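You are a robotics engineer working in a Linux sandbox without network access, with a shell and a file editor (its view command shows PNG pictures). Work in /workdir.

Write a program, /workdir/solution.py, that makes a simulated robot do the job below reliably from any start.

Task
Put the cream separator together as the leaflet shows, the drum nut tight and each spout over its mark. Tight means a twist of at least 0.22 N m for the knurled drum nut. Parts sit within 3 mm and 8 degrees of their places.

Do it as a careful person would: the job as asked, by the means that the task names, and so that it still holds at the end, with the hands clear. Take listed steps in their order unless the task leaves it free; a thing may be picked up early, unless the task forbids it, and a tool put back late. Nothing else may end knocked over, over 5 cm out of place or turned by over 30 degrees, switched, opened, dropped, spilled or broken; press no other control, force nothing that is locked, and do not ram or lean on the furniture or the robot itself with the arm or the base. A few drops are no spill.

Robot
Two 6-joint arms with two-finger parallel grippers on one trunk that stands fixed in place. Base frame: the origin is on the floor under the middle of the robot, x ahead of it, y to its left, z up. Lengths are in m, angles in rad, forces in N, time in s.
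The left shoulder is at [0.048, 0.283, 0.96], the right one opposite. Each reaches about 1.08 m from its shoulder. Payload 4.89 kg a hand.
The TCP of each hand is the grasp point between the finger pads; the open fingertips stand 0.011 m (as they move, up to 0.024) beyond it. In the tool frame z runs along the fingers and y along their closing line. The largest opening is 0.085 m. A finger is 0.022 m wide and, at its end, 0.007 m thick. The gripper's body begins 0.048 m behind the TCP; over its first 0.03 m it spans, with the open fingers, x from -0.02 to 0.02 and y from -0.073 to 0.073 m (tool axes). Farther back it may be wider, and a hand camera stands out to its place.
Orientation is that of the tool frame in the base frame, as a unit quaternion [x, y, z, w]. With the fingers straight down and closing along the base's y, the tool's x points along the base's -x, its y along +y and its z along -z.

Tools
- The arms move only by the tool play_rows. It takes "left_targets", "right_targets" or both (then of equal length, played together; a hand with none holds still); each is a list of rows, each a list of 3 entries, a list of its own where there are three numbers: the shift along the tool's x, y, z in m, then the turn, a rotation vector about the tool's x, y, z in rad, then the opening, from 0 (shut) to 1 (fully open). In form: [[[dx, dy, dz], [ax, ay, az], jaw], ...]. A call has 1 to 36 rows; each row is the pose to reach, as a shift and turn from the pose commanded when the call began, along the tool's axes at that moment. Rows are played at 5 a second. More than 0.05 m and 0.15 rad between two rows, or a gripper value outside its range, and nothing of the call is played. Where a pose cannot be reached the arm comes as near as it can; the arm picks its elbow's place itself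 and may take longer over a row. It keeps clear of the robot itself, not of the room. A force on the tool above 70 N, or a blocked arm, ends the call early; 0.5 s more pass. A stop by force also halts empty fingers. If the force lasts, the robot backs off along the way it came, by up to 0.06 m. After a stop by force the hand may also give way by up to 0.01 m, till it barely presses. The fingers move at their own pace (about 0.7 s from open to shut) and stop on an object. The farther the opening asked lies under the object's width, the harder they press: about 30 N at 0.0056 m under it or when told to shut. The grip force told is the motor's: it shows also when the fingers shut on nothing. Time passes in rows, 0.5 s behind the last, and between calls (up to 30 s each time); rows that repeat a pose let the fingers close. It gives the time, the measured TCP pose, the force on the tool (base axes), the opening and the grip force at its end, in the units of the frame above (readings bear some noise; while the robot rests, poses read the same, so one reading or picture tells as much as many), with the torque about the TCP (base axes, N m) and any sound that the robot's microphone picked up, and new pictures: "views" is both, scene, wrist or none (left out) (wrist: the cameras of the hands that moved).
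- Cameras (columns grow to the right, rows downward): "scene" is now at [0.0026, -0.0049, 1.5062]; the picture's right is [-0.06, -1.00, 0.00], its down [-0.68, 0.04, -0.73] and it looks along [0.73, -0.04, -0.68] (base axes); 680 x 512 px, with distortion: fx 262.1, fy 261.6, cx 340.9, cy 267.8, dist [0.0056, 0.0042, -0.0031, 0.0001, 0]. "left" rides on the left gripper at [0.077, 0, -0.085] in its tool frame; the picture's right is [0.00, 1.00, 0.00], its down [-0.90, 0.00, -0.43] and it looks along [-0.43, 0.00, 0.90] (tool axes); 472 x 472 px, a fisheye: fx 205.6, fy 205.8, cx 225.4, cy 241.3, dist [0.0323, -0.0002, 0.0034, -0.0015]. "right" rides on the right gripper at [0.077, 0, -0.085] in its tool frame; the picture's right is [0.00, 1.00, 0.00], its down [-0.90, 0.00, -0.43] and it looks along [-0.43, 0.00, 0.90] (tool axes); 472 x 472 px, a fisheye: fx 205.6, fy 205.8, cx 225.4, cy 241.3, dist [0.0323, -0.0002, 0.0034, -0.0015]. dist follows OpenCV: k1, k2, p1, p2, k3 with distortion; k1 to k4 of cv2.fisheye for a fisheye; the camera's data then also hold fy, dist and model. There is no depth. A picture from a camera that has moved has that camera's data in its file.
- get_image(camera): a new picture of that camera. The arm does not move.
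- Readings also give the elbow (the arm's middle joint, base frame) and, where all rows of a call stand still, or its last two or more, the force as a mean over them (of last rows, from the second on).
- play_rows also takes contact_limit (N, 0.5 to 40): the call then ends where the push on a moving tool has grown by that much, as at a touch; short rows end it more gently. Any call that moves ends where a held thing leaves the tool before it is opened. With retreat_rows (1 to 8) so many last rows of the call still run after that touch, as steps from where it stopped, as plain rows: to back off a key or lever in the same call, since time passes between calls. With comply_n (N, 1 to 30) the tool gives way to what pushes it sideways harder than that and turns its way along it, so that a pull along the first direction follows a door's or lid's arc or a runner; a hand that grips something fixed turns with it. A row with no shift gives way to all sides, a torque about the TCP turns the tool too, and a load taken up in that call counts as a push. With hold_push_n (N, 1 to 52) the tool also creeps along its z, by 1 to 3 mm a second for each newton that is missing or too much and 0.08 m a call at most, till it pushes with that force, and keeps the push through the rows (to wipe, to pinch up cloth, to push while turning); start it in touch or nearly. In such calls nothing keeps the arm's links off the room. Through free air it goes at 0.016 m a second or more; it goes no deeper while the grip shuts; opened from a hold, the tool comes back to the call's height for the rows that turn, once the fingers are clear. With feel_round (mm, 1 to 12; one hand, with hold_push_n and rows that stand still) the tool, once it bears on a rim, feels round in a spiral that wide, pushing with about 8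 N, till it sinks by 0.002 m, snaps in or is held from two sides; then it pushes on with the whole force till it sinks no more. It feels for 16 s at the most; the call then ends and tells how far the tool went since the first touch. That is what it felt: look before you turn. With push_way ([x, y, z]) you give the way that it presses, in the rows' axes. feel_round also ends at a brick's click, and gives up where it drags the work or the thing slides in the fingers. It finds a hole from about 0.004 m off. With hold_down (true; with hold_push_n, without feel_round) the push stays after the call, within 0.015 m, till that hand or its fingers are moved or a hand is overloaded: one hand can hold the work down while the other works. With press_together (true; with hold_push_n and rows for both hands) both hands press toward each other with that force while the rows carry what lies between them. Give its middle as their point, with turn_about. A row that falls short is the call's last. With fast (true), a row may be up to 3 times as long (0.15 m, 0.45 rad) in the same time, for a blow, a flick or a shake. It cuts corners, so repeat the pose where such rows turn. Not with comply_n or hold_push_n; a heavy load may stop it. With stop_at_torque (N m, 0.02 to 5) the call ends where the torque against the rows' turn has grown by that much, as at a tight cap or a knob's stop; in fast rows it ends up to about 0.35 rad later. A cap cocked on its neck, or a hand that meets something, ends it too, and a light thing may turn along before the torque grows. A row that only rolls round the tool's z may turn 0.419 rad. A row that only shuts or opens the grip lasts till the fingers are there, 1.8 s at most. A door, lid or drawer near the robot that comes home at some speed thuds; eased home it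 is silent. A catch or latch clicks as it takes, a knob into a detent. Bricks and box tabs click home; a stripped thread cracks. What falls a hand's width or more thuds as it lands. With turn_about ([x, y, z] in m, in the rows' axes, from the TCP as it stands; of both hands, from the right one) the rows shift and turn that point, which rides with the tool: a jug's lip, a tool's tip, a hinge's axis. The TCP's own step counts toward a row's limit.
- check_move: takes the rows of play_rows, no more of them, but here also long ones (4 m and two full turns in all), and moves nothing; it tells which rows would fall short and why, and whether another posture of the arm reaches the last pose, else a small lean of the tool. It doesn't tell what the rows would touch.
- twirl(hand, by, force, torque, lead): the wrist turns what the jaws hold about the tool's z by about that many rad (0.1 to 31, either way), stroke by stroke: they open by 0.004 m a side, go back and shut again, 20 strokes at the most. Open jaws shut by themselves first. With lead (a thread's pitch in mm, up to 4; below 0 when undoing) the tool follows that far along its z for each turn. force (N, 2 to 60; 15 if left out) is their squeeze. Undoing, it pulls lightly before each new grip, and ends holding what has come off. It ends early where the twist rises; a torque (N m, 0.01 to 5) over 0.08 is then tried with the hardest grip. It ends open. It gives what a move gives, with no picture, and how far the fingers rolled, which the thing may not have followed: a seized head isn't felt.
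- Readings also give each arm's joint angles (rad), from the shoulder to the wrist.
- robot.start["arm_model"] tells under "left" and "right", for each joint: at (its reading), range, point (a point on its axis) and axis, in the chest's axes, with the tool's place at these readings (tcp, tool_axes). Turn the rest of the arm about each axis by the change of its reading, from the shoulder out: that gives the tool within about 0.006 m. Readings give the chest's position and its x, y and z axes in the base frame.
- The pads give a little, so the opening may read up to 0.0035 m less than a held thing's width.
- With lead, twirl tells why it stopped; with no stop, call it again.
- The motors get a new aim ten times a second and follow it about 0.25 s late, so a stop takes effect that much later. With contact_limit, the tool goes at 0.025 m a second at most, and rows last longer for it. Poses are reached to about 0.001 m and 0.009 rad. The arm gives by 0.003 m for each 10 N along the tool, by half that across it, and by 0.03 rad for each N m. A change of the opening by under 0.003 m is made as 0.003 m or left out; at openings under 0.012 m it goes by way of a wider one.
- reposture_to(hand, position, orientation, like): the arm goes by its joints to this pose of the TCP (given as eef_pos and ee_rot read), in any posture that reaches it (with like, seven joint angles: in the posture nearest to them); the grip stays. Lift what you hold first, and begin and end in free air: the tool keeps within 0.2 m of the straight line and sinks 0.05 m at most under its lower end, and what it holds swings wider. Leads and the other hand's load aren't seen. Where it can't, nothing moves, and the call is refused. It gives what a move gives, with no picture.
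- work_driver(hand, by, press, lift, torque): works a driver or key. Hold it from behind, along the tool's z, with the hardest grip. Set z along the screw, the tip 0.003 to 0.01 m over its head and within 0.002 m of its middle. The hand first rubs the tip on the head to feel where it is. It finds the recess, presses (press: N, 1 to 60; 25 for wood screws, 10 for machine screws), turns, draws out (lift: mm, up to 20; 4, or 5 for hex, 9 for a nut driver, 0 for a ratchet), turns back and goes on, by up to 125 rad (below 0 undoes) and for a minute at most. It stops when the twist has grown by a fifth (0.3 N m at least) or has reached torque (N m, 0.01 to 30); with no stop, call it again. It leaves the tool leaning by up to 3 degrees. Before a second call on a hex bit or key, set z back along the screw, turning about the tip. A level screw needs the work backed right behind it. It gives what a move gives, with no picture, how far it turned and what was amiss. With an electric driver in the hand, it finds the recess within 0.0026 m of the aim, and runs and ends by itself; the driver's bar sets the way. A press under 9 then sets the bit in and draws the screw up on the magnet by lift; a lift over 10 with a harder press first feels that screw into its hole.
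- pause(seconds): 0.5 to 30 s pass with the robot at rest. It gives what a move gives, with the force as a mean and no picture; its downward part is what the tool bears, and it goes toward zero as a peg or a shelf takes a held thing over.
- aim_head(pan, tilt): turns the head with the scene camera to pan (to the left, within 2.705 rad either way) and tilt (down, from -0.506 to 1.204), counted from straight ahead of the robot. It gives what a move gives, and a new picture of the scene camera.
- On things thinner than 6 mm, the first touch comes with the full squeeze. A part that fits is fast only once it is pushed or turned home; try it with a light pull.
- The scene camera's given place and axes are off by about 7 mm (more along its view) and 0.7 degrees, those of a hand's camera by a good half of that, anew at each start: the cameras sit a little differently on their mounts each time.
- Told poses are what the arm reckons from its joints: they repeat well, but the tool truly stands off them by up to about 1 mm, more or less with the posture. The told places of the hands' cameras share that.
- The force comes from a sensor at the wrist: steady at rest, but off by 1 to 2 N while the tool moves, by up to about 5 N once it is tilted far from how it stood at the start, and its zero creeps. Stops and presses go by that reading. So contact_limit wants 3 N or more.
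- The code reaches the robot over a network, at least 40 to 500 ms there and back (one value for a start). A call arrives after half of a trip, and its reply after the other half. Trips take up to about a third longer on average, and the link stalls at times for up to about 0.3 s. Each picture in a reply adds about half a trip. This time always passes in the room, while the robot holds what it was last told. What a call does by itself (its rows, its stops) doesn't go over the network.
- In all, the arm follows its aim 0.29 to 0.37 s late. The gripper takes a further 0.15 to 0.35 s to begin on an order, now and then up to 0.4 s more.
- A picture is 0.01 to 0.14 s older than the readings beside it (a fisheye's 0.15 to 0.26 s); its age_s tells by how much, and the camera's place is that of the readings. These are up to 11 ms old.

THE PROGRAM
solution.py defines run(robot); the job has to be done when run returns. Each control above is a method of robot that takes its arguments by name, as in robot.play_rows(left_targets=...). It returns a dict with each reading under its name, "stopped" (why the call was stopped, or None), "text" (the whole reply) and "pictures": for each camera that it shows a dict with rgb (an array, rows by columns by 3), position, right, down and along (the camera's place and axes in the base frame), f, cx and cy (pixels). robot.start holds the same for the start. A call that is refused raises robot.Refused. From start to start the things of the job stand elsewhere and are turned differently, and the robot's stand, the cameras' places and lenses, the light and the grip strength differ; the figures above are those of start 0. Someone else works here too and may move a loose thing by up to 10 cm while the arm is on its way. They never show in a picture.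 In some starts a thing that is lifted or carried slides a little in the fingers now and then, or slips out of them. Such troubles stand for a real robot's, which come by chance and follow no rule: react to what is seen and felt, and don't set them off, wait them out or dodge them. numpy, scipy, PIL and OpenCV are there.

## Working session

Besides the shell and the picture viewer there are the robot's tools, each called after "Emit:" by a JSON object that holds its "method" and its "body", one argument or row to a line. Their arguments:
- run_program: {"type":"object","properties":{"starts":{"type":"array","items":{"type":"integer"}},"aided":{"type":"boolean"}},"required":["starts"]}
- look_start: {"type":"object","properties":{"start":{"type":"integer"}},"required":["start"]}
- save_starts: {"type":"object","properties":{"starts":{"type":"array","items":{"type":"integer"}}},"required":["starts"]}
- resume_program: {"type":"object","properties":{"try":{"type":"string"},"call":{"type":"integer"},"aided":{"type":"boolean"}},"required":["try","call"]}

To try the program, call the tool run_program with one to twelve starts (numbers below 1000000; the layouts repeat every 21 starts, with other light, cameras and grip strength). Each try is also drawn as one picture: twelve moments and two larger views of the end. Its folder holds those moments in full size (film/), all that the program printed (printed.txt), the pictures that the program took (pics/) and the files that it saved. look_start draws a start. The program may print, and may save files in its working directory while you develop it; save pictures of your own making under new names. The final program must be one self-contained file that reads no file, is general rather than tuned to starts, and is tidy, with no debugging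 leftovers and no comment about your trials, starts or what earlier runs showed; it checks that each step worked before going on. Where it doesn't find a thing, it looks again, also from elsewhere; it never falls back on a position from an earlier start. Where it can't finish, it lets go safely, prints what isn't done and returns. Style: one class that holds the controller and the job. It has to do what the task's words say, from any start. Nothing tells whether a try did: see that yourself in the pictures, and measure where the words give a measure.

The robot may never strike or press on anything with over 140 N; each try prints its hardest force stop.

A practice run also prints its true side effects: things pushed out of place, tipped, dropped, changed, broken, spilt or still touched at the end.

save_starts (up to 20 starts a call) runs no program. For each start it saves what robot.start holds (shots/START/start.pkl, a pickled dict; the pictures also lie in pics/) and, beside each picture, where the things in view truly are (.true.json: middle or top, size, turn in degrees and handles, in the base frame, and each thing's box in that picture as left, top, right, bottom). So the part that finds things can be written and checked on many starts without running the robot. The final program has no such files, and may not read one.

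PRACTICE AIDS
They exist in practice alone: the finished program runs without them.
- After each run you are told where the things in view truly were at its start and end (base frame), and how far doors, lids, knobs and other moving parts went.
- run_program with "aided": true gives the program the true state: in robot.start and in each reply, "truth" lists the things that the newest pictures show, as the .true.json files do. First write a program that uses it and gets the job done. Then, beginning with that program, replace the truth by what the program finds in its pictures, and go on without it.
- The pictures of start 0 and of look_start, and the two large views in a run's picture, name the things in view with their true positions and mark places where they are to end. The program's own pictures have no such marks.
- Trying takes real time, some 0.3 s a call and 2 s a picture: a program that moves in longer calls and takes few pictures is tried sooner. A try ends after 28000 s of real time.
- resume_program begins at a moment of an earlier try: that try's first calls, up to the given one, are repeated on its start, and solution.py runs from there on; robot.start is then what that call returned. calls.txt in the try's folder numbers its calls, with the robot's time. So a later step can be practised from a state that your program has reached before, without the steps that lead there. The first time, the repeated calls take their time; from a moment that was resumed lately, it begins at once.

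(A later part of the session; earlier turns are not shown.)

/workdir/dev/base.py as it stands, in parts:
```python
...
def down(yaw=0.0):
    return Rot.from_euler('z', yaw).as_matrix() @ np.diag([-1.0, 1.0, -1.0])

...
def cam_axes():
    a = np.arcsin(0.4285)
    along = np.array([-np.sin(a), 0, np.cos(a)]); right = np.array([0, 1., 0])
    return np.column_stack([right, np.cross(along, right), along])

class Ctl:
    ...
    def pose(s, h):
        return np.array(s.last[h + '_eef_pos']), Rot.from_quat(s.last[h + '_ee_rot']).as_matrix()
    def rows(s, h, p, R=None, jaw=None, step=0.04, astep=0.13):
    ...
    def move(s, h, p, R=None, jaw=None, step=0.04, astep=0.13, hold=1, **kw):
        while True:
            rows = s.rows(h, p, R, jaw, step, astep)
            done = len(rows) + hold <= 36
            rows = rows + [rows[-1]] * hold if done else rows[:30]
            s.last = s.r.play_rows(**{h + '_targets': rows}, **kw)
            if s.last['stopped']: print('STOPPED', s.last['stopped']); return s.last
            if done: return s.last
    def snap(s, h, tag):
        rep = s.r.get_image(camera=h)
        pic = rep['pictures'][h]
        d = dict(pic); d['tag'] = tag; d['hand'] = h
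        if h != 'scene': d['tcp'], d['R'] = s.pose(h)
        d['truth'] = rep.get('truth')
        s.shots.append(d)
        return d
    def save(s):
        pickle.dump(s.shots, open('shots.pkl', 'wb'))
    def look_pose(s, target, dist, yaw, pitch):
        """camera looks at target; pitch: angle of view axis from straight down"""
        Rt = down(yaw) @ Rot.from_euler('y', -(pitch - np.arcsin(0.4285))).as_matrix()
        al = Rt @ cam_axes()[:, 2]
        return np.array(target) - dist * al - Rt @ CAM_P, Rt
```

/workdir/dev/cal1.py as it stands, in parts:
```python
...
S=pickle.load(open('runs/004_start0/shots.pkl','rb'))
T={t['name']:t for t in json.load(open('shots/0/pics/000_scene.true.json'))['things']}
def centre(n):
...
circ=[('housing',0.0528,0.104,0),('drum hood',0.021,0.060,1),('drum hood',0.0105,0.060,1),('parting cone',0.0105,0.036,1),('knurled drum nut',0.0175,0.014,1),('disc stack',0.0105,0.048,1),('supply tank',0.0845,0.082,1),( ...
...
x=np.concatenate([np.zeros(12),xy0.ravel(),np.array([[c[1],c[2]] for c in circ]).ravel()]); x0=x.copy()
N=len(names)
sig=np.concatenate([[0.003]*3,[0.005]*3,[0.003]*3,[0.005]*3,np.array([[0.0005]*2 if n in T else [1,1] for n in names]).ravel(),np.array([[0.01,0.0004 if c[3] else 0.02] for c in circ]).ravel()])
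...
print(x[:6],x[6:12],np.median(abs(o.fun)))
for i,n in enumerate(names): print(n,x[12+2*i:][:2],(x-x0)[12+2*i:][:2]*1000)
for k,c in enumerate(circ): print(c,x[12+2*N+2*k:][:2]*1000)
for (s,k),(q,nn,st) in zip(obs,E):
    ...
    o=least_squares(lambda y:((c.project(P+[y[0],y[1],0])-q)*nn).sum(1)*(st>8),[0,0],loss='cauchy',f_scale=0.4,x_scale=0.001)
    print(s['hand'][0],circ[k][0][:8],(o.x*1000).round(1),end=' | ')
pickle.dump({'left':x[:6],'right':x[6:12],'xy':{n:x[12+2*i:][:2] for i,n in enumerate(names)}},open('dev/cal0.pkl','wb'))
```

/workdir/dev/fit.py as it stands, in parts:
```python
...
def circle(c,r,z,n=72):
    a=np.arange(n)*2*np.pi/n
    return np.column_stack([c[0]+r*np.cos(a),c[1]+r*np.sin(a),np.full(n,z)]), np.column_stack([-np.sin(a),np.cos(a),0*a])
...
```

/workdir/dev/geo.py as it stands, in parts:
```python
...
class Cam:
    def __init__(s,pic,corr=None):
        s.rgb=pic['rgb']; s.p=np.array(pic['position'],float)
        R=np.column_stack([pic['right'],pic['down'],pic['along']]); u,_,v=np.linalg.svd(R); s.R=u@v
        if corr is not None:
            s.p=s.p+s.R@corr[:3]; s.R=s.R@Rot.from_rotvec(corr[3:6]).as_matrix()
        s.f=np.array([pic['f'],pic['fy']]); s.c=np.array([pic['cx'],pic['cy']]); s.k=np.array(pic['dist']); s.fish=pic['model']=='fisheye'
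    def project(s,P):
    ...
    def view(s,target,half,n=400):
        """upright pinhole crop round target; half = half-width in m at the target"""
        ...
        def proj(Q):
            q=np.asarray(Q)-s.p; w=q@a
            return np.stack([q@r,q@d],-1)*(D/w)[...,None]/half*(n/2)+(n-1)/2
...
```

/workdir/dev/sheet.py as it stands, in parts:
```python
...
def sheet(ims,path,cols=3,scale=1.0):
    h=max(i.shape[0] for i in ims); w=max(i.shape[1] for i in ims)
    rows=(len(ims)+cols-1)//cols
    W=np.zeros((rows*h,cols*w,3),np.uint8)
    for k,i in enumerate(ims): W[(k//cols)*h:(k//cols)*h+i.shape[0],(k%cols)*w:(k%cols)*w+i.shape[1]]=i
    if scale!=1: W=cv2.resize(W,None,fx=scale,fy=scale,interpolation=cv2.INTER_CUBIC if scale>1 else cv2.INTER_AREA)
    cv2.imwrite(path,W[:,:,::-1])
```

View /workdir/pics/a.png

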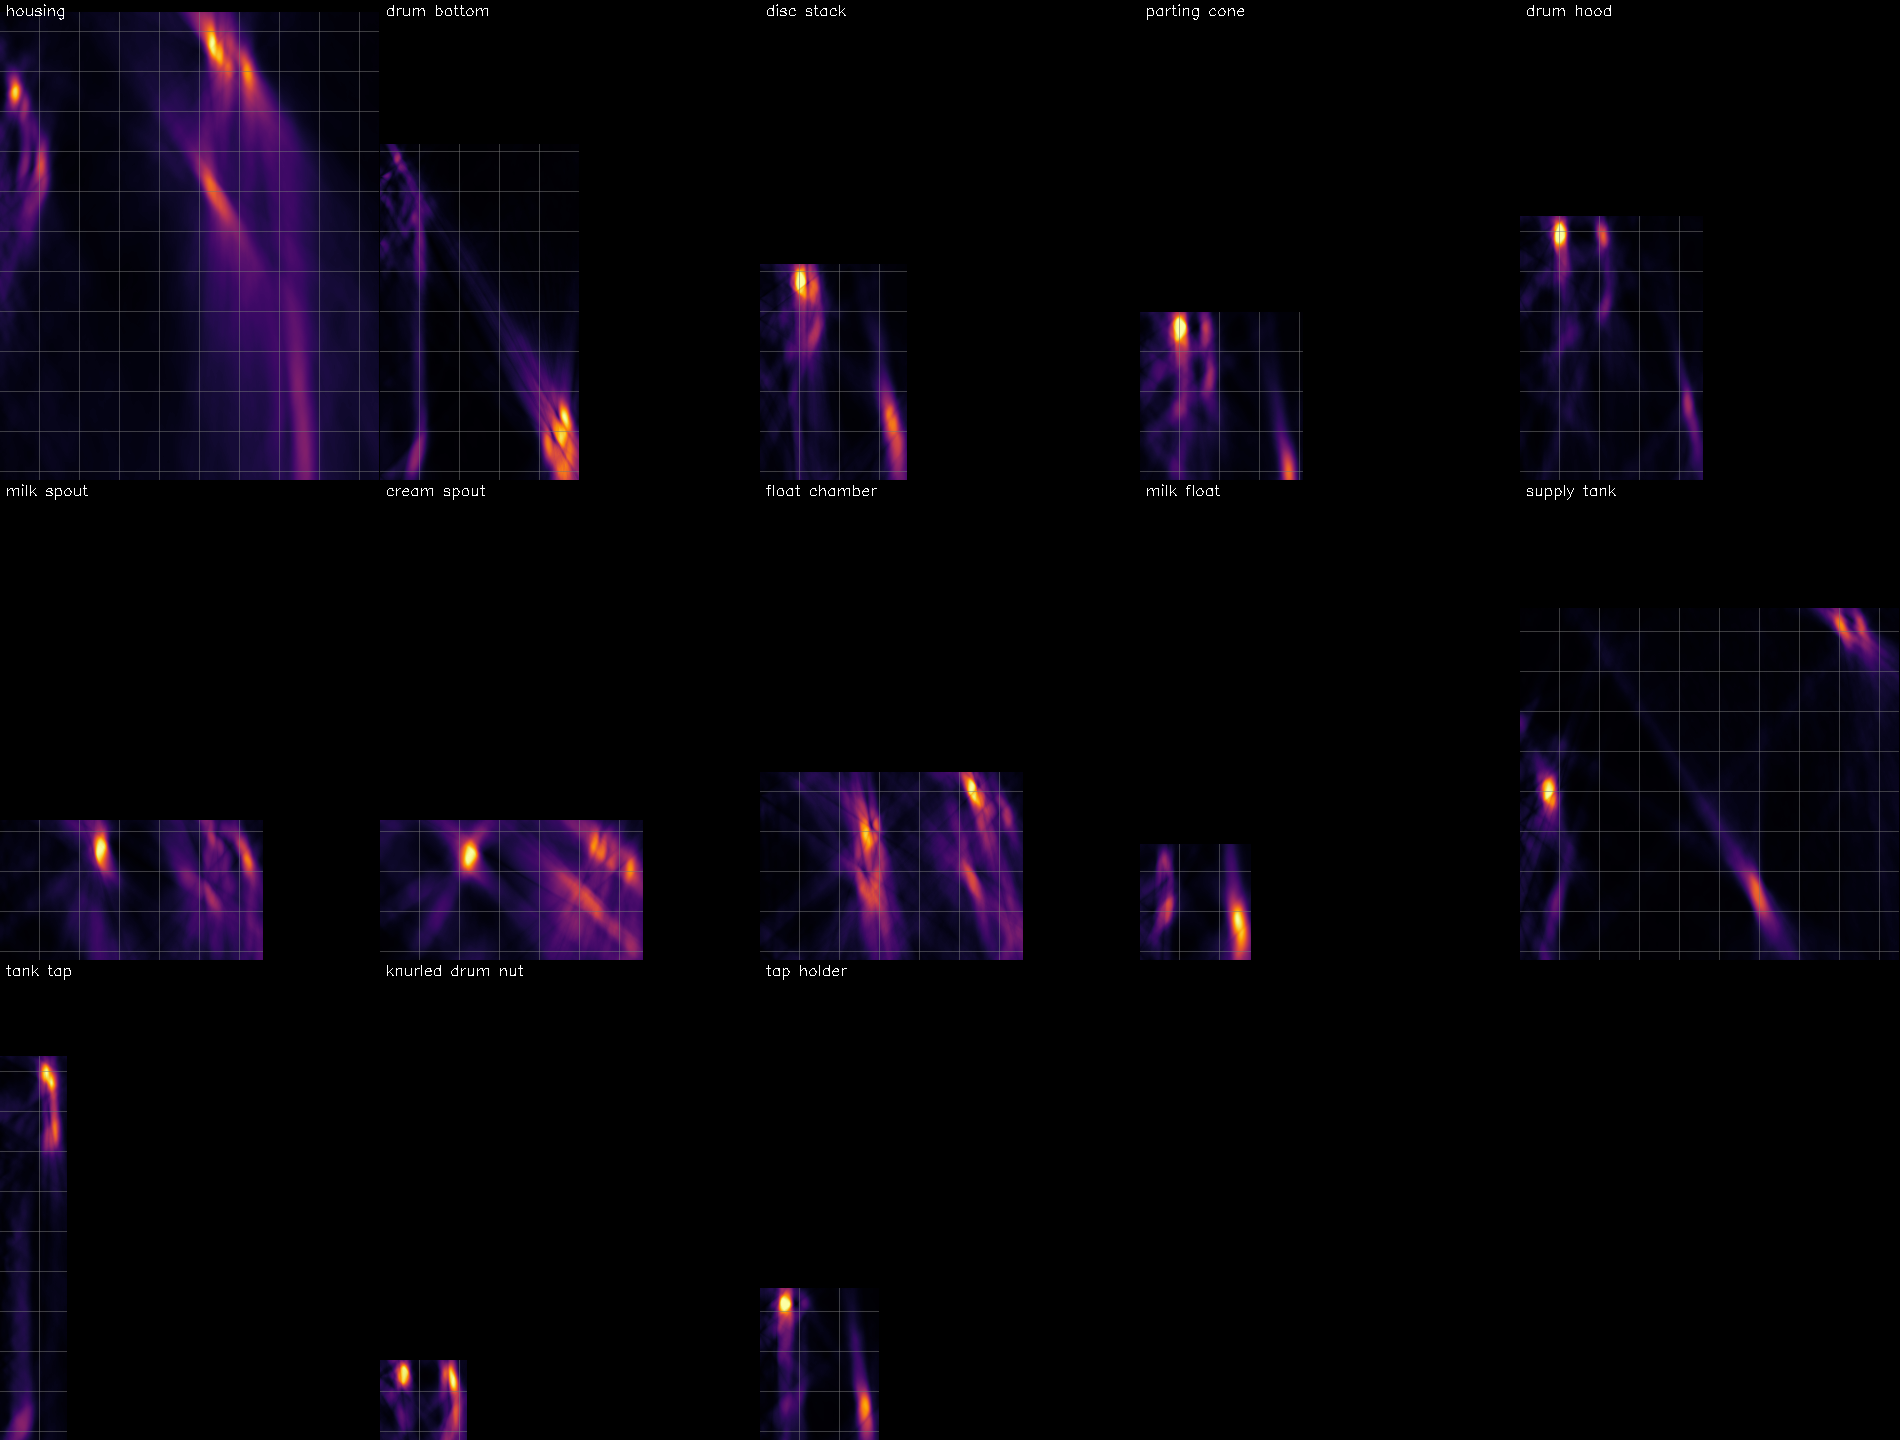

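```bash
cd /workdir; cat > dev/truth.py <<'EOF'
import json, numpy as np
def truth(i):
    D={}
    for c in ['scene','left','right']:
        for th in json.load(open(f'/workdir/shots/{i}/pics/000_{c}.true.json'))['things']: D[th['name']]=th
    return D
def axis_xy(t):
    c=np.array(t['centre'][:2])
    if 'spout' in t['name']:
        a=np.radians(t['yaw']); c=c+0.036*np.array([-np.sin(a),np.cos(a)])
    return c
EOF
python3 -c "
import sys; sys.path.insert(0,'dev')
from truth import *; from geo import *
N=['drum bottom','disc stack','parting cone','drum hood','knurled drum nut','milk spout','cream spout','float chamber','milk float','supply tank','tank tap']
print('   housing      L    R  ',' '.join(n.split()[-1][:6].ljust(7) for n in N))
for i in range(20):
    D=truth(i); s=pickle.load(open(f'shots/{i}/start.pkl','rb')); c=Cam(s['pictures']['scene'])
    g=np.stack(np.meshgrid(np.arange(0.6,1.1,0.002),np.arange(-0.3,0.3,0.002),[0.80],indexing='ij'),-1)[:,:,0]
    uv=c.project(g).astype(np.float32); im=cv2.remap(c.rgb,uv[...,0],uv[...,1],1).astype(float)
    m=(im[...,0]>2*im[...,1]+5)&(im[...,0]>1.6*im[...,2]); H=np.median(g[m],0)[:2]
    def d(p):
        a=np.linalg.norm(p-[0.06,0.42]); b=np.linalg.norm(p-[0.06,-0.42]); return ('L%.3f'%a if a<b else 'R%.3f'%b)
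    print('%2d %.3f %6.3f %.2f %.2f'%(i,*H,np.linalg.norm(H-[0.06,0.42]),np.linalg.norm(H-[0.06,-0.42])),'  '.join(d(axis_xy(D[n])) for n in N), D['tank tap']['tilt'], 'gap %.3f'%min(np.linalg.norm(axis_xy(D[a])-axis_xy(D[b]))-D[a]['size'][0]/2-D[b]['size'][0]/2 for a in D for b in D if a<b))
print(truth(6)['tank tap'],truth(6)['tap holder'])
"
```

```text
   housing      L    R   bottom  stack   cone    hood    nut     spout   spout   chambe  float   tank    tap    
 0 0.816  0.008 0.86 0.87 L0.915  L0.707  L0.594  L0.716  L0.752  R0.650  L0.945  R0.826  L0.748  R0.902  R0.676 0 gap 0.055
 1 0.822  0.002 0.87 0.87 L0.727  L0.726  L0.603  L0.942  L0.581  R0.672  L0.998  R0.805  L0.731  R0.842  R0.576 0 gap 0.049
 2 0.804  0.012 0.85 0.86 R0.728  L0.715  L0.718  L0.969  L0.778  R0.634  L0.901  R0.851  L0.572  R0.872  R0.698 0 gap 0.066
 3 0.812  0.006 0.86 0.86 L0.824  L0.972  L0.641  R0.723  L0.803  R0.711  L0.997  R0.906  L0.816  R0.802  R0.895 0 gap 0.062
 4 0.796 -0.090 0.90 0.81 R0.964  L0.789  L0.595  R0.683  L0.798  R0.673  L0.978  R0.898  L0.780  R0.816  R0.914 0 gap 0.033
 5 0.810  0.060 0.83 0.89 L0.623  L0.586  L0.695  L0.924  L0.714  R0.702  L0.890  R0.956  L0.673  R0.866  R0.811 0 gap 0.039
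 6 0.820 -0.052 0.89 0.84 L0.645  R0.718  L0.610  L0.774  L1.032  R0.679  L0.891  R0.813  L0.979  R0.817  R0.555 85 gap 0.032
 7 0.820  0.008 0.86 0.87 L0.788  L0.672  L0.620  L0.706  L0.572  R0.639  L0.943  R0.891  L0.808  R0.831  R0.648 0 gap 0.047
 8 0.794  0.056 0.82 0.87 L0.947  L0.610  L0.682  L0.798  L0.688  R0.684  L0.936  R0.879  L0.870  R0.807  R0.632 0 gap 0.027
 9 0.862  0.002 0.90 0.91 L0.684  L0.818  L0.774  L0.853  L0.706  R0.724  L1.018  R0.672  L0.784  R0.904  R0.749 0 gap 0.035
10 0.808  0.046 0.84 0.88 L0.696  L0.814  L0.694  L0.934  L0.580  R0.694  L0.888  R0.878  L0.675  R0.924  R0.725 0 gap 0.053
11 0.794  0.010 0.84 0.85 L0.635  L0.636  L0.840  L0.799  L0.763  R0.657  L1.007  R0.850  L0.664  R0.823  R0.685 0 gap 0.031
12 0.828  0.018 0.87 0.88 L0.694  L0.676  L0.588  L0.712  L0.584  R0.662  L0.919  R0.912  L0.659  R0.846  R0.795 0 gap 0.033
13 0.820 -0.090 0.92 0.83 R0.708  L0.588  L0.712  L0.823  L0.807  R0.628  L1.053  R0.885  L0.815  R0.873  R0.726 0 gap 0.029
14 0.826  0.018 0.87 0.88 L0.669  L0.818  L0.640  L0.898  L0.829  R0.701  L0.976  R0.899  L0.766  R0.813  R0.768 0 gap 0.068
15 0.798  0.094 0.81 0.90 L0.611  L0.632  L0.761  L0.688  L0.764  R0.742  L0.925  R0.930  L0.907  R0.798  R0.827 0 gap 0.046
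16 0.804  0.046 0.83 0.88 L0.660  L0.889  L0.708  L0.733  L0.621  R0.687  L0.955  R0.909  L0.823  R0.823  R0.788 0 gap 0.037
17 0.798  0.014 0.84 0.86 L0.686  L0.607  L0.593  L0.788  L0.859  R0.712  L1.005  R0.910  L0.686  R0.909  R0.739 0 gap 0.034
18 0.832 -0.046 0.90 0.86 L0.768  L0.815  L0.711  L0.958  L0.735  R0.685  L1.028  R0.864  L0.605  R0.866  R0.700 0 gap 0.029
19 0.814  0.098 0.82 0.91 L0.662  L0.767  L0.668  L0.857  L0.621  R0.729  L0.887  R0.862  L0.550  R0.822  R0.692 0 gap 0.041
{'name': 'tank tap', 'centre': [0.611, -0.356, 0.75], 'size': [0.026, 0.026, 0.09], 'yaw': -155.0, 'tilt': 85, 'foot_top_z': [0.73, 0.77], 'box': [230, 154, 265, 187]} {'name': 'tap holder', 'centre': [0.663, -0.404, 0.756], 'size': [0.052, 0.052, 0.032], 'yaw': -119.0, 'tilt': 0, 'foot_top_z': [0.74, 0.772], 'box': [214, 181, 237, 204]}
```

```bash
cd /workdir; cat > solution.py <<'EOF'
import sys; sys.path.insert(0,'/workdir/dev')
from base import *
np.set_printoptions(precision=4,suppress=True,linewidth=200)
def run(robot):
    c=Ctl(robot)
    def rep(tag,r,h='left'):
        p=np.array(r[h+'_eef_pos']); R=Rot.from_quat(r[h+'_ee_rot']).as_matrix()
        s=''
        if h in r.get('pictures',{}): s=R.T@(r['pictures'][h]['position']-p)
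        print(tag,r['time'],p,r[h+'_ee_rot'],r[h+'_contact_force'],s)
    c.move('right',[0.6,-0.3,1.1],down(0))
    for yaw in (0,2,-2):
        r=c.move('left',[0.75,0.1,0.95],down(yaw),hold=0); rep('moved',r)
        for k in range(2):
            r=robot.get_image(camera='left')
            if k==0 and yaw==0: print(r.keys(),r['text'])
            if 'left_eef_pos' in r: rep('img',r)
            else: print(r['pictures']['left']['position'])
        rep('pause',robot.pause(seconds=1))
        r=robot.play_rows(left_targets=[[[0,0,0],[0,0,0],1]],views='wrist'); rep('still',r); c.last=r
    c.move('left',[0.75,0.1,0.95],down(0),hold=0)
    for d in [0.0003]*4+[-0.0003]*4+[0.001,-0.001]:
        rep('step %.4f'%d,robot.play_rows(left_targets=[[[d,d,0],[0,0,0],1]]))
    for d in [0.003]*3+[-0.003]*3:
        r=robot.play_rows(left_targets=[[[0,0,0],[d,d,d],1]]); rep('turn %.4f'%d,r)
    c.last=r
    # hand geometry: the right camera looks level at the left hand
    P=np.array([0.72,0.12,1.0])
    c.move('left',P,down(0))
    p,R=c.look_pose(P+[0,0,0.05],0.3,np.pi/2,1.35)
    c.move('right',p,R)
    print(c.last['text'])
    for yaw,jaw in ((0,1),(np.pi/2,1),(np.pi/2,0.4),(np.pi/2,0),(-np.pi/2,0.7)):
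        c.move('left',P,down(yaw),jaw=jaw,hold=6); d=c.snap('right','hand'); d['other']=c.pose('left'); d['w']=c.last['left_gripper_width']
    c.save()
EOF
```

```text
(no output)
```

Emit:
{"method": "run_program", "body": {
  "starts": [0]
}}

```text
start 0: the program ran to its end; ended at 63 s after 45 calls; force stops 0; side effects: none; picture: runs/005_start0/film.png
truly, at the start (base frame, m): drum bottom middle [0.929, 0.132, 0.779], turned -19.0 degrees; disc stack middle [0.759, 0.311, 0.764], turned -93.0 degrees; parting cone middle [0.653, 0.379, 0.758], turned 26.0 degrees; drum hood middle [0.731, 0.171, 0.77], turned -83.0 degrees; milk spout middle [0.672, -0.231, 0.754], turned 3.0 degrees; cream spout middle [0.971, 0.342, 0.754], turned -63.0 degrees; float chamber middle [0.855, -0.197, 0.76], turned 97.0 degrees; milk float middle [0.808, 0.419, 0.752], turned -101.0 degrees; supply tank middle [0.961, -0.466, 0.781], turned 110.0 degrees; tank tap middle [0.73, -0.507, 0.785], turned -147.0 degrees; knurled drum nut middle [0.804, 0.528, 0.747], turned -7.0 degrees; tap holder middle [0.695, -0.39, 0.756], turned -90.0 degrees
truly, at the end (base frame, m): drum bottom middle [0.929, 0.132, 0.779], turned -19.0 degrees; disc stack middle [0.759, 0.311, 0.764], turned -93.0 degrees; parting cone middle [0.653, 0.379, 0.758], turned 26.0 degrees; drum hood middle [0.731, 0.171, 0.77], turned -83.0 degrees; milk spout middle [0.672, -0.231, 0.754], turned 3.0 degrees; cream spout middle [0.971, 0.342, 0.754], turned -63.0 degrees; float chamber middle [0.855, -0.197, 0.76], turned 97.0 degrees; milk float middle [0.808, 0.419, 0.752], turned -101.0 degrees; supply tank middle [0.961, -0.466, 0.781], turned 110.0 degrees;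 tank tap middle [0.73, -0.507, 0.785], turned -147.0 degrees; knurled drum nut middle [0.804, 0.528, 0.747], turned -7.0 degrees
.2, -0.8] 
[0.8235 0.0773 1.0348]
[0.8235 0.0772 1.0348]
pause 17.9 [0.7505 0.1024 0.95  ] [0.986, -0.166, -0.002, 0.005] [0.6, -0.2, -0.7] 
still 18.8 [0.7505 0.1024 0.95  ] [0.986, -0.166, -0.002, 0.005] [0.7, -0.2, -0.6] [ 0.0771  0.0009 -0.0849]
step 0.0003 25.0 [0.7493 0.1002 0.9499] [-0.001, 1.0, 0.002, -0.001] [1.6, -0.2, -0.6] 
step 0.0003 25.9 [0.7493 0.1002 0.9497] [-0.001, 1.0, 0.002, -0.001] [1.5, -0.3, -0.4] 
step 0.0003 26.9 [0.7493 0.1002 0.9497] [-0.001, 1.0, 0.002, -0.001] [1.7, -0.3, -0.3] 
step 0.0003 27.8 [0.7486 0.1012 0.9499] [0.0, 1.0, 0.002, -0.001] [1.1, -1.2, -1.0] 
step -0.0003 28.8 [0.7495 0.1005 0.9499] [-0.001, 1.0, 0.002, -0.001] [1.4, -0.8, -1.3] 
step -0.0003 29.7 [0.7495 0.1005 0.95  ] [-0.001, 1.0, 0.002, -0.001] [1.6, -0.6, -1.3] 
step -0.0003 30.6 [0.7495 0.1005 0.95  ] [-0.001, 1.0, 0.002, -0.001] [1.5, -0.8, -1.1] 
step -0.0003 31.6 [0.7501 0.1001 0.9498] [-0.001, 1.0, 0.002, -0.001] [1.4, -0.1, -0.8] 
step 0.0010 32.5 [0.7493 0.1004 0.9504] [-0.001, 1.0, 0.002, -0.001] [1.1, -0.2, -0.8] 
step -0.0010 33.5 [0.7503 0.1002 0.9496] [-0.001, 1.0, 0.002, -0.001] [1.0, 0.0, -0.5] 
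turn 0.0030 34.4 [0.7503 0.1002 0.9498] [-0.001, 1.0, 0.002, -0.001] [1.3, -0.3, -0.5] 
turn 0.0030 35.3 [0.7502 0.1    0.9498] [0.004, 1.0, -0.004, -0.001] [1.4, -0.5, -0.3] 
turn 0.0030 36.3 [0.7502 0.1    0.9497] [0.004, 1.0, -0.002, -0.001] [1.4, -0.3, -0.3] 
turn -0.0030 37.2 [0.7502 0.1    0.9497] [0.004, 1.0, -0.002, -0.001] [1.5, -0.3, -0.3] 
turn -0.0030 38.1 [0.7502 0.0999 0.9496] [-0.001, 1.0, 0.002, -0.001] [1.0, -0.2, -0.4] 
turn -0.0030 39.1 [0.7502 0.0999 0.9497] [0.0, 1.0, 0.002, -0.001] [1.0, -0.2, -0.5] 
time: 44.2
left_eef_pos: [0.7198, 0.1204, 0.9998]
left_ee_rot: [0.0, 1.0, 0.001, 0.001]
left_contact_force: [0.9, -0.1, -0.7]
left_wrist_torque: [0.01, 0.13, 0.01]
left_gripper_width: 0.0852
left_grasp_force: 0.1
left_joint angles: [0.241, 0.564, 0.0, 1.204, 1.772, 1.573, 0.243]
left_elbow: [0.2791, 0.3589, 1.3191]
right_eef_pos: [0.7203, -0.0582, 1.1235]
right_ee_rot: [-0.635, 0.635, 0.311, 0.311]
right_contact_force: [0.4, 3.0, -1.0]
right_wrist_torque: [-0.12, 0.0, 0.02]
right_gripper_width: 0.0852
right_grasp_force: 0.0
right_joint angles: [0.056, 0.449, 0.0, 1.321, 1.843, 0.665, -1.478]
right_elbow: [0.2441, -0.403, 1.343]
right joints allow a turn about the tool's z of: [4.538, -1.571]
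chest position: [0.0001, -0.0, 0.96]
chest axes: [[1.0, 0.0001, 0.0], [-0.0001, 1.0, 0.0], [0.0, 0.0, 1.0]]
head pan, tilt: [-0.056, 0.752]
```

```bash
cd /workdir; head -22 runs/005_start0/printed.txt | cut -c1-300; python3 -c "
import sys; sys.path.insert(0,'dev')
from fit import *; from sheet import *
S=pickle.load(open('runs/005_start0/shots.pkl','rb')); C=pickle.load(open('dev/cal0.pkl','rb'))
ims=[]
for s in S[:4]:
    c=Cam(s,C['right']); p,R=s['other']
    g=(np.arange(600)-299.5)/2000
    P=p+np.array([0,0,0.1])+g[None,:,None]*np.array([1,0,0])-g[:,None,None]*np.array([0,0,1])
    uv=c.project(P).astype(np.float32); im=cv2.remap(c.rgb,uv[...,0],uv[...,1],cv2.INTER_CUBIC)
    im=(255*(im/255)**0.55).astype(np.uint8)
    im[20::40,::3]=(255,255,0); im[::3,20::40]=(255,255,0); im[500]=(255,0,0); im[:,300]=(255,0,0)
    ims.append(im); print(s['w'],c.p)
sheet(ims,'pics/a.png',2)
"
```

```text
moved 3.4 [0.7504 0.0996 0.9499] [0.0, 1.0, 0.002, 0.0] [0.8, 0.1, -1.0] 
dict_keys(['stopped', 'text', 'taken', 'pictures']) taken
[0.6733 0.0987 1.0347]
[0.6731 0.0988 1.0348]
pause 5.5 [0.7504 0.0996 0.95  ] [0.0, 1.0, 0.001, 0.001] [0.4, 0.1, -1.3] 
still 6.5 [0.7504 0.0996 0.95  ] [0.0, 1.0, 0.001, 0.001] [0.6, 0.0, -1.5] [ 0.0771 -0.0005 -0.085 ]
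moved 10.5 [0.7493 0.1005 0.9501] [0.841, -0.54, -0.001, -0.001] [1.1, -0.2, -0.8] 
[0.7814 0.0294 1.0348]
[0.7813 0.0294 1.0347]
pause 12.6 [0.7493 0.1005 0.95  ] [0.841, -0.541, -0.001, -0.001] [1.1, -0.4, -1.0] 
still 13.6 [0.7492 0.1004 0.9501] [0.841, -0.541, -0.001, -0.001] [1.1, -0.2, -0.8] [ 0.0777  0.0002 -0.0848]
moved 15.8 [0.7506 0.1026 0.9501] [0.986, -0.165, -0.002, 0.005] [0.7, -0.2, -0.8] 
[0.8235 0.0773 1.0348]
[0.8235 0.0772 1.0348]
pause 17.9 [0.7505 0.1024 0.95  ] [0.986, -0.166, -0.002, 0.005] [0.6, -0.2, -0.7] 
still 18.8 [0.7505 0.1024 0.95  ] [0.986, -0.166, -0.002, 0.005] [0.7, -0.2, -0.6] [ 0.0771  0.0009 -0.0849]
step 0.0003 25.0 [0.7493 0.1002 0.9499] [-0.001, 1.0, 0.002, -0.001] [1.6, -0.2, -0.6] 
step 0.0003 25.9 [0.7493 0.1002 0.9497] [-0.001, 1.0, 0.002, -0.001] [1.5, -0.3, -0.4] 
step 0.0003 26.9 [0.7493 0.1002 0.9497] [-0.001, 1.0, 0.002, -0.001] [1.7, -0.3, -0.3] 
step 0.0003 27.8 [0.7486 0.1012 0.9499] [0.0, 1.0, 0.002, -0.001] [1.1, -1.2, -1.0] 
step -0.0003 28.8 [0.7495 0.1005 0.9499] [-0.001, 1.0, 0.002, -0.001] [1.4, -0.8, -1.3] 
step -0.0003 29.7 [0.7495 0.1005 0.95  ] [-0.001, 1.0, 0.002, -0.001] [1.6, -0.6, -1.3] 
0.0852 [ 0.71989837 -0.17415433  1.11776741]
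0.0852 [ 0.71989842 -0.17405426  1.11776741]
0.034 [ 0.7198983  -0.17405425  1.11776747]
0.0 [ 0.71989842 -0.17405426  1.11776741]
```

View /workdir/pics/a.png

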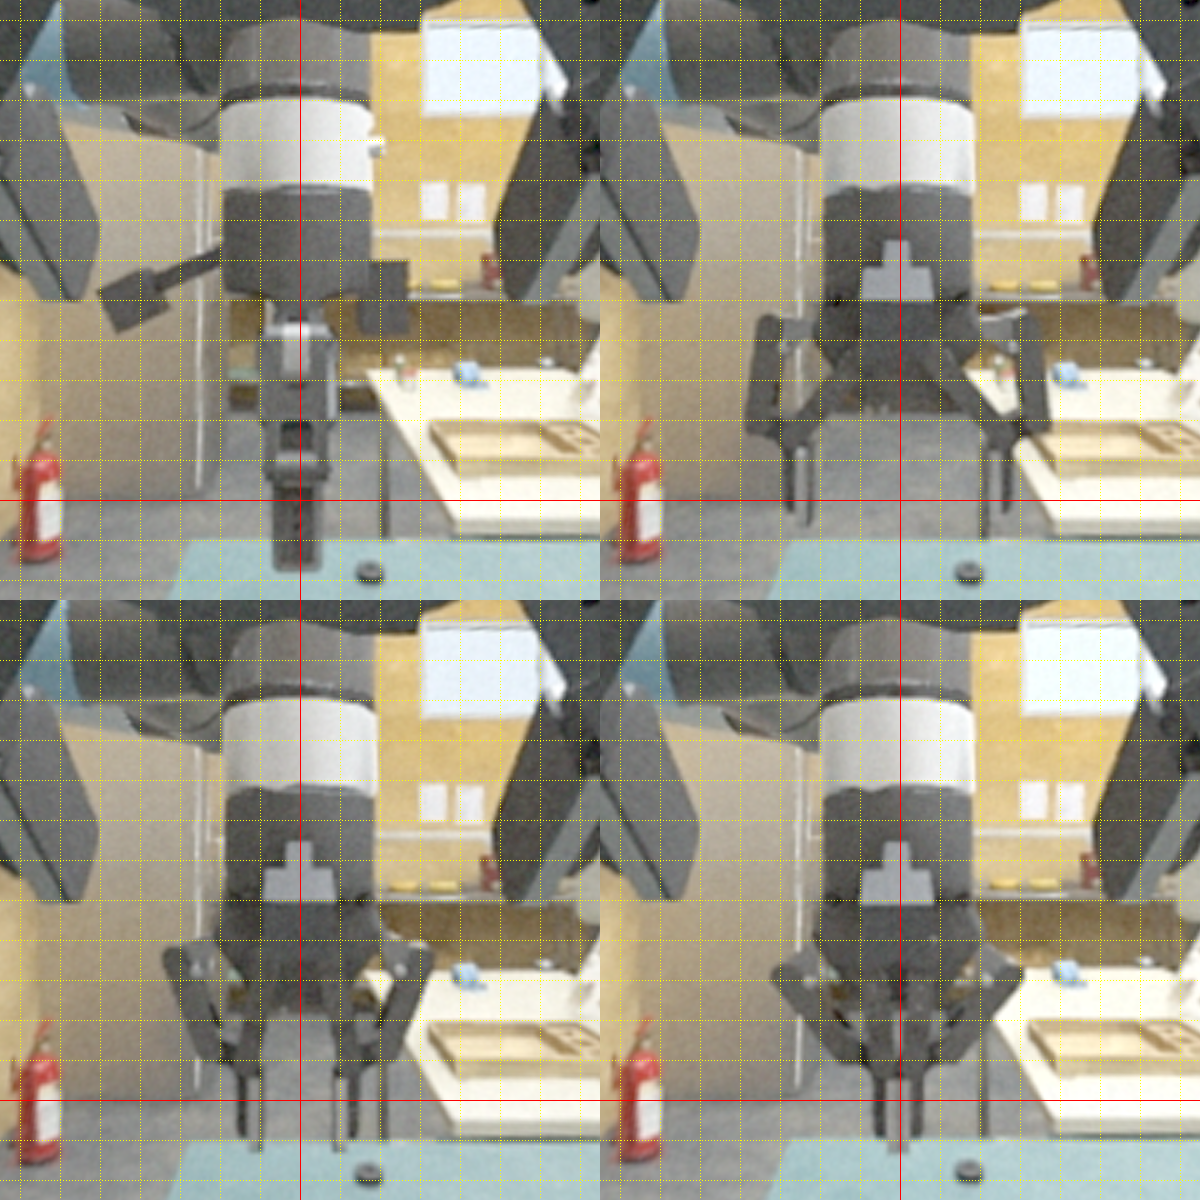

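```bash
cd /workdir; for mode in 0 1 2; do python3 - <<EOF
import sys; sys.path.insert(0,'dev')
src=open('dev/cal1.py').read()
src=src.replace("T={t['name']","""from base import cam_axes,CAM_P
for s in S:
    Rc=np.column_stack([s['right'],s['down'],s['along']])
    if $mode==1: s['position']=s['tcp']+Rc@cam_axes().T@CAM_P
    if $mode==2:
        s['position']=s['tcp']+s['R']@CAM_P; s['right'],s['down'],s['along']=(s['R']@cam_axes()).T
T={t['name']""",1).replace("dev/cal0.pkl","dev/cal_tmp.pkl").replace("for k,c in enumerate(circ): print","for k,c in []: print").replace("print(s['hand'][0],circ[k][0][:8],(o.x*1000).round(1),end=' | ')","ER.append(o.x*1000)").replace("N=len(names)","N=len(names);ER=[]").replace("print(n,x[12+2*i:][:2],(x-x0)[12+2*i:][:2]*1000)","print(n[:8],((x-x0)[12+2*i:][:2]*1000).round(1),end=' ')")
exec(src); print('\nrms',np.sqrt(np.mean(np.square(ER))))
EOF
done; python3 -c "
import sys; sys.path.insert(0,'/workdir/dev')
from geo import *; from base import *
np.set_printoptions(precision=2,suppress=True,linewidth=200)
S=pickle.load(open('runs/004_start0/shots.pkl','rb'))
for s in S[::3]:
    c=Cam(s); Rt=c.R@cam_axes().T
    print(s['hand'],s['tcp'],(c.p-s['tcp']-Rt@CAM_P)*1000,Rot.from_matrix(Rt@s['R'].T).as_rotvec()*1000)
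"
```

```text
[-0.0032  0.0015 -0.0036 -0.0041  0.0116  0.0003] [-0.0013  0.0025 -0.0016 -0.0047  0.0027 -0.0052] 0.2304911725643937
cream sp [-0.  -0.5] disc sta [-1.2 -1.1] drum hoo [-0.5 -1.1] float ch [-1.5 -0.4] housing [-0.1 -0.7] knurled  [-1.  -1.1] milk spo [-1.2 -0.7] parting  [-1.5 -1. ] supply t [-2.3 -0.4] tank tap [-0.2 -0.2] tap hold [-1.4 -0.8] 
rms 0.2198751892970717
[-0.0034  0.0017 -0.003  -0.0048  0.0128  0.0007] [-0.0014  0.0026 -0.0012 -0.0038  0.003  -0.0048] 0.14462657914503405
cream sp [0.4 0.2] disc sta [-0.5 -0.6] drum hoo [ 0.  -0.4] float ch [-0.2  0.3] housing [0.7 0. ] knurled  [-0.2 -0.5] milk spo [0.2 0.2] parting  [-0.8 -0.4] supply t [-0.8  0.2] tank tap [1.1 0.3] tap hold [-0.2 -0.1] 
rms 0.16015371811063178
[-0.0035  0.0016 -0.003  -0.0064  0.0135  0.0013] [-0.0014  0.0025 -0.0012 -0.0057  0.0029 -0.0036] 0.14739383198963568
cream sp [0.7 0.1] disc sta [-0.6 -0.8] drum hoo [ 0.  -0.4] float ch [-0.2  0.3] housing [ 0.8 -0. ] knurled  [-0.1 -0.6] milk spo [0.3 0.1] parting  [-0.7 -0.6] supply t [-0.6  0.3] tank tap [1.  0.3] tap hold [-0.1 -0.2] 
rms 0.16819757664002596
left [0.82 0.   0.9 ] [-0.02 -0.37  0.15] [-0.59 -0.54 -0.01]
left [0.82 0.   0.98] [-0.42 -0.3   0.03] [ 2.38  1.37 -0.22]
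left [0.82 0.   0.9 ] [-0.29 -0.93  0.08] [-2.08  0.97 -0.4 ]
left [0.74 0.   0.92] [ 0.26 -0.62  0.02] [ 0.47 -2.41  1.18]
left [0.93 0.13 0.86] [-0.06 -0.58 -0.23] [-0.23 -1.95  0.57]
left [0.82 0.31 0.86] [-0.09 -0.5   0.04] [ 0.72 -2.57 -1.75]
left [0.71 0.38 0.86] [-0.21 -0.41 -0.02] [ 1.75 -1.1  -0.86]
left [0.79 0.17 0.86] [ 0.01 -0.79  0.11] [-0.27 -2.11 -0.22]
left [0.98 0.34 0.82] [ 0.07 -0.65  0.05] [ 1.78 -1.2  -0.05]
left [0.87 0.42 0.86] [ 0.11 -0.72  0.01] [ 1.87 -1.36 -0.19]
left [0.86 0.53 0.86] [-0.19 -0.52 -0.11] [ 1.09 -0.43 -0.63]
right [0.82 0.   0.9 ] [-1.11 -0.17 -0.27] [1.3  0.78 0.58]
right [0.82 0.   0.98] [-1.26 -1.11 -0.3 ] [-0.28 -0.6  -0.96]
right [0.82 0.   1.  ] [-0.89 -0.81 -0.29] [-0.19 -2.11 -1.15]
right [ 0.59 -0.23  0.86] [-0.89 -0.85 -0.08] [-0.27 -1.19  0.3 ]
right [ 0.77 -0.2   0.87] [-0.84 -0.89  0.05] [-1.01 -0.45  0.26]
right [ 0.88 -0.47  0.89] [-1.09 -0.53 -0.18] [ 1.33 -1.16 -0.19]
right [ 0.65 -0.51  0.89] [-0.97 -0.74 -0.08] [-0.01 -0.11 -0.38]
right [ 0.61 -0.39  0.86] [-0.84 -0.57 -0.06] [ 1.83 -0.36 -0.83]
```

```bash
cd /workdir; python3 -c "
import sys; sys.path.insert(0,'dev')
from truth import *; from geo import *; from sheet import *
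ims=[]
for i in range(20):
    s=pickle.load(open(f'shots/{i}/start.pkl','rb')); c=Cam(s['pictures']['scene'])
    g=np.stack(np.meshgrid(np.arange(1.4,0.5,-0.004),np.arange(0.8,-0.8,-0.004),[0.74],indexing='ij'),-1)[:,:,0]
    uv=c.project(g).astype(np.float32); im=cv2.remap(c.rgb,uv[...,0],uv[...,1],1)
    im[::25,::3]=255; im[::3,::25]=255; cv2.putText(im,str(i),(5,20),0,0.7,(255,0,0),2)
    ims.append(im)
sheet(ims,'pics/a.png',4)
"
```

```text
(no output)
```

View /workdir/pics/a.png

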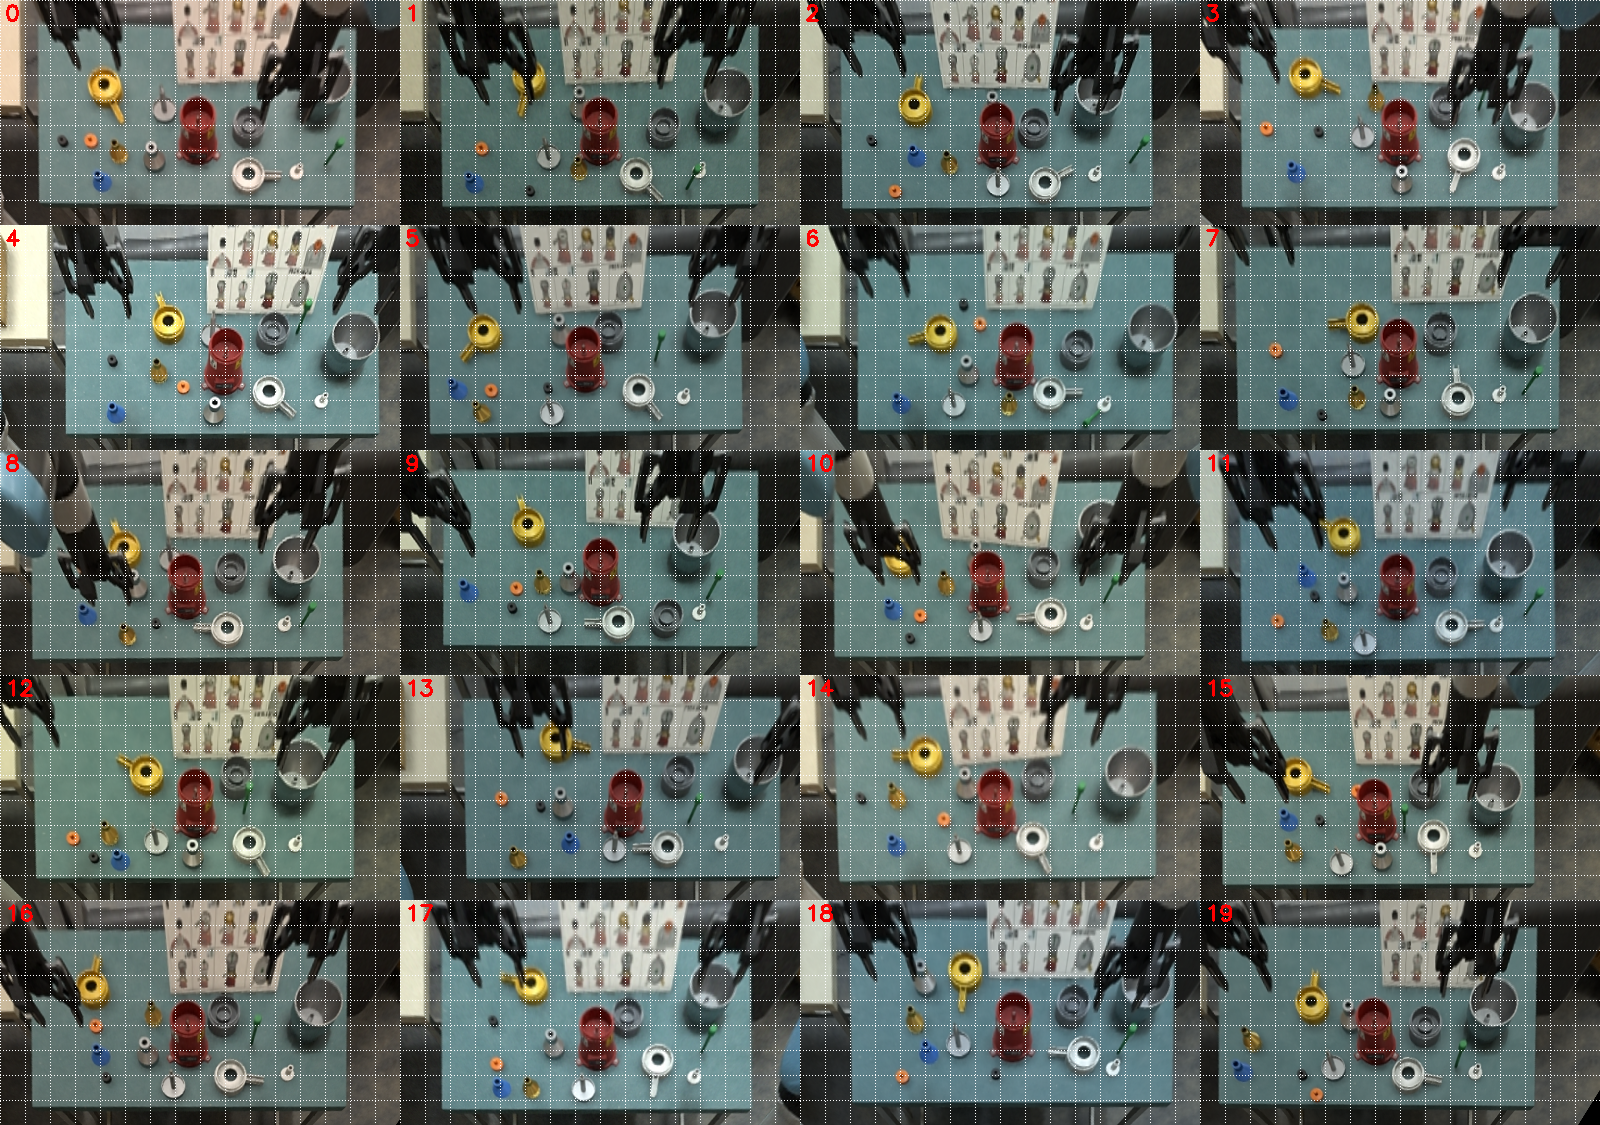

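```bash
cd /workdir; python3 -c "
import sys; sys.path.insert(0,'dev')
from truth import *; from fit import *; from sheet import *
S=pickle.load(open('runs/004_start0/shots.pkl','rb')); C=pickle.load(open('dev/cal0.pkl','rb'))
D=truth(0); ims=[]
for n in ('milk spout','cream spout'):
    a=np.radians(D[n]['yaw']-90); c=C['xy'][n]; ex=np.array([np.cos(a),np.sin(a),0]); ey=np.array([-np.sin(a),np.cos(a),0]); o=np.array([*c,0.74])
    for s in S:
        if s['tag']!=n: continue
        cam=Cam(s,C[s['hand']]); im,proj=cam.view(o+0.095*ex+[0,0,0.01],0.055,520); im=im.copy()
        for y in (-0.013,0.013):
            for z0,z1,col in ((0.021,0.0125,(255,0,255)),(0.009,0.0005,(255,0,0))):
                for t in np.linspace(0,1,9):
                    q=proj(o+(0.061+0.072*t)*ex+y*ey+[0,0,z0+(z1-z0)*t]); cv2.circle(im,(int(q[0]),int(q[1])),2,col,-1)
        ims.append(im)
sheet(ims,'pics/a.png',3)
"
```

```text
(no output)
```

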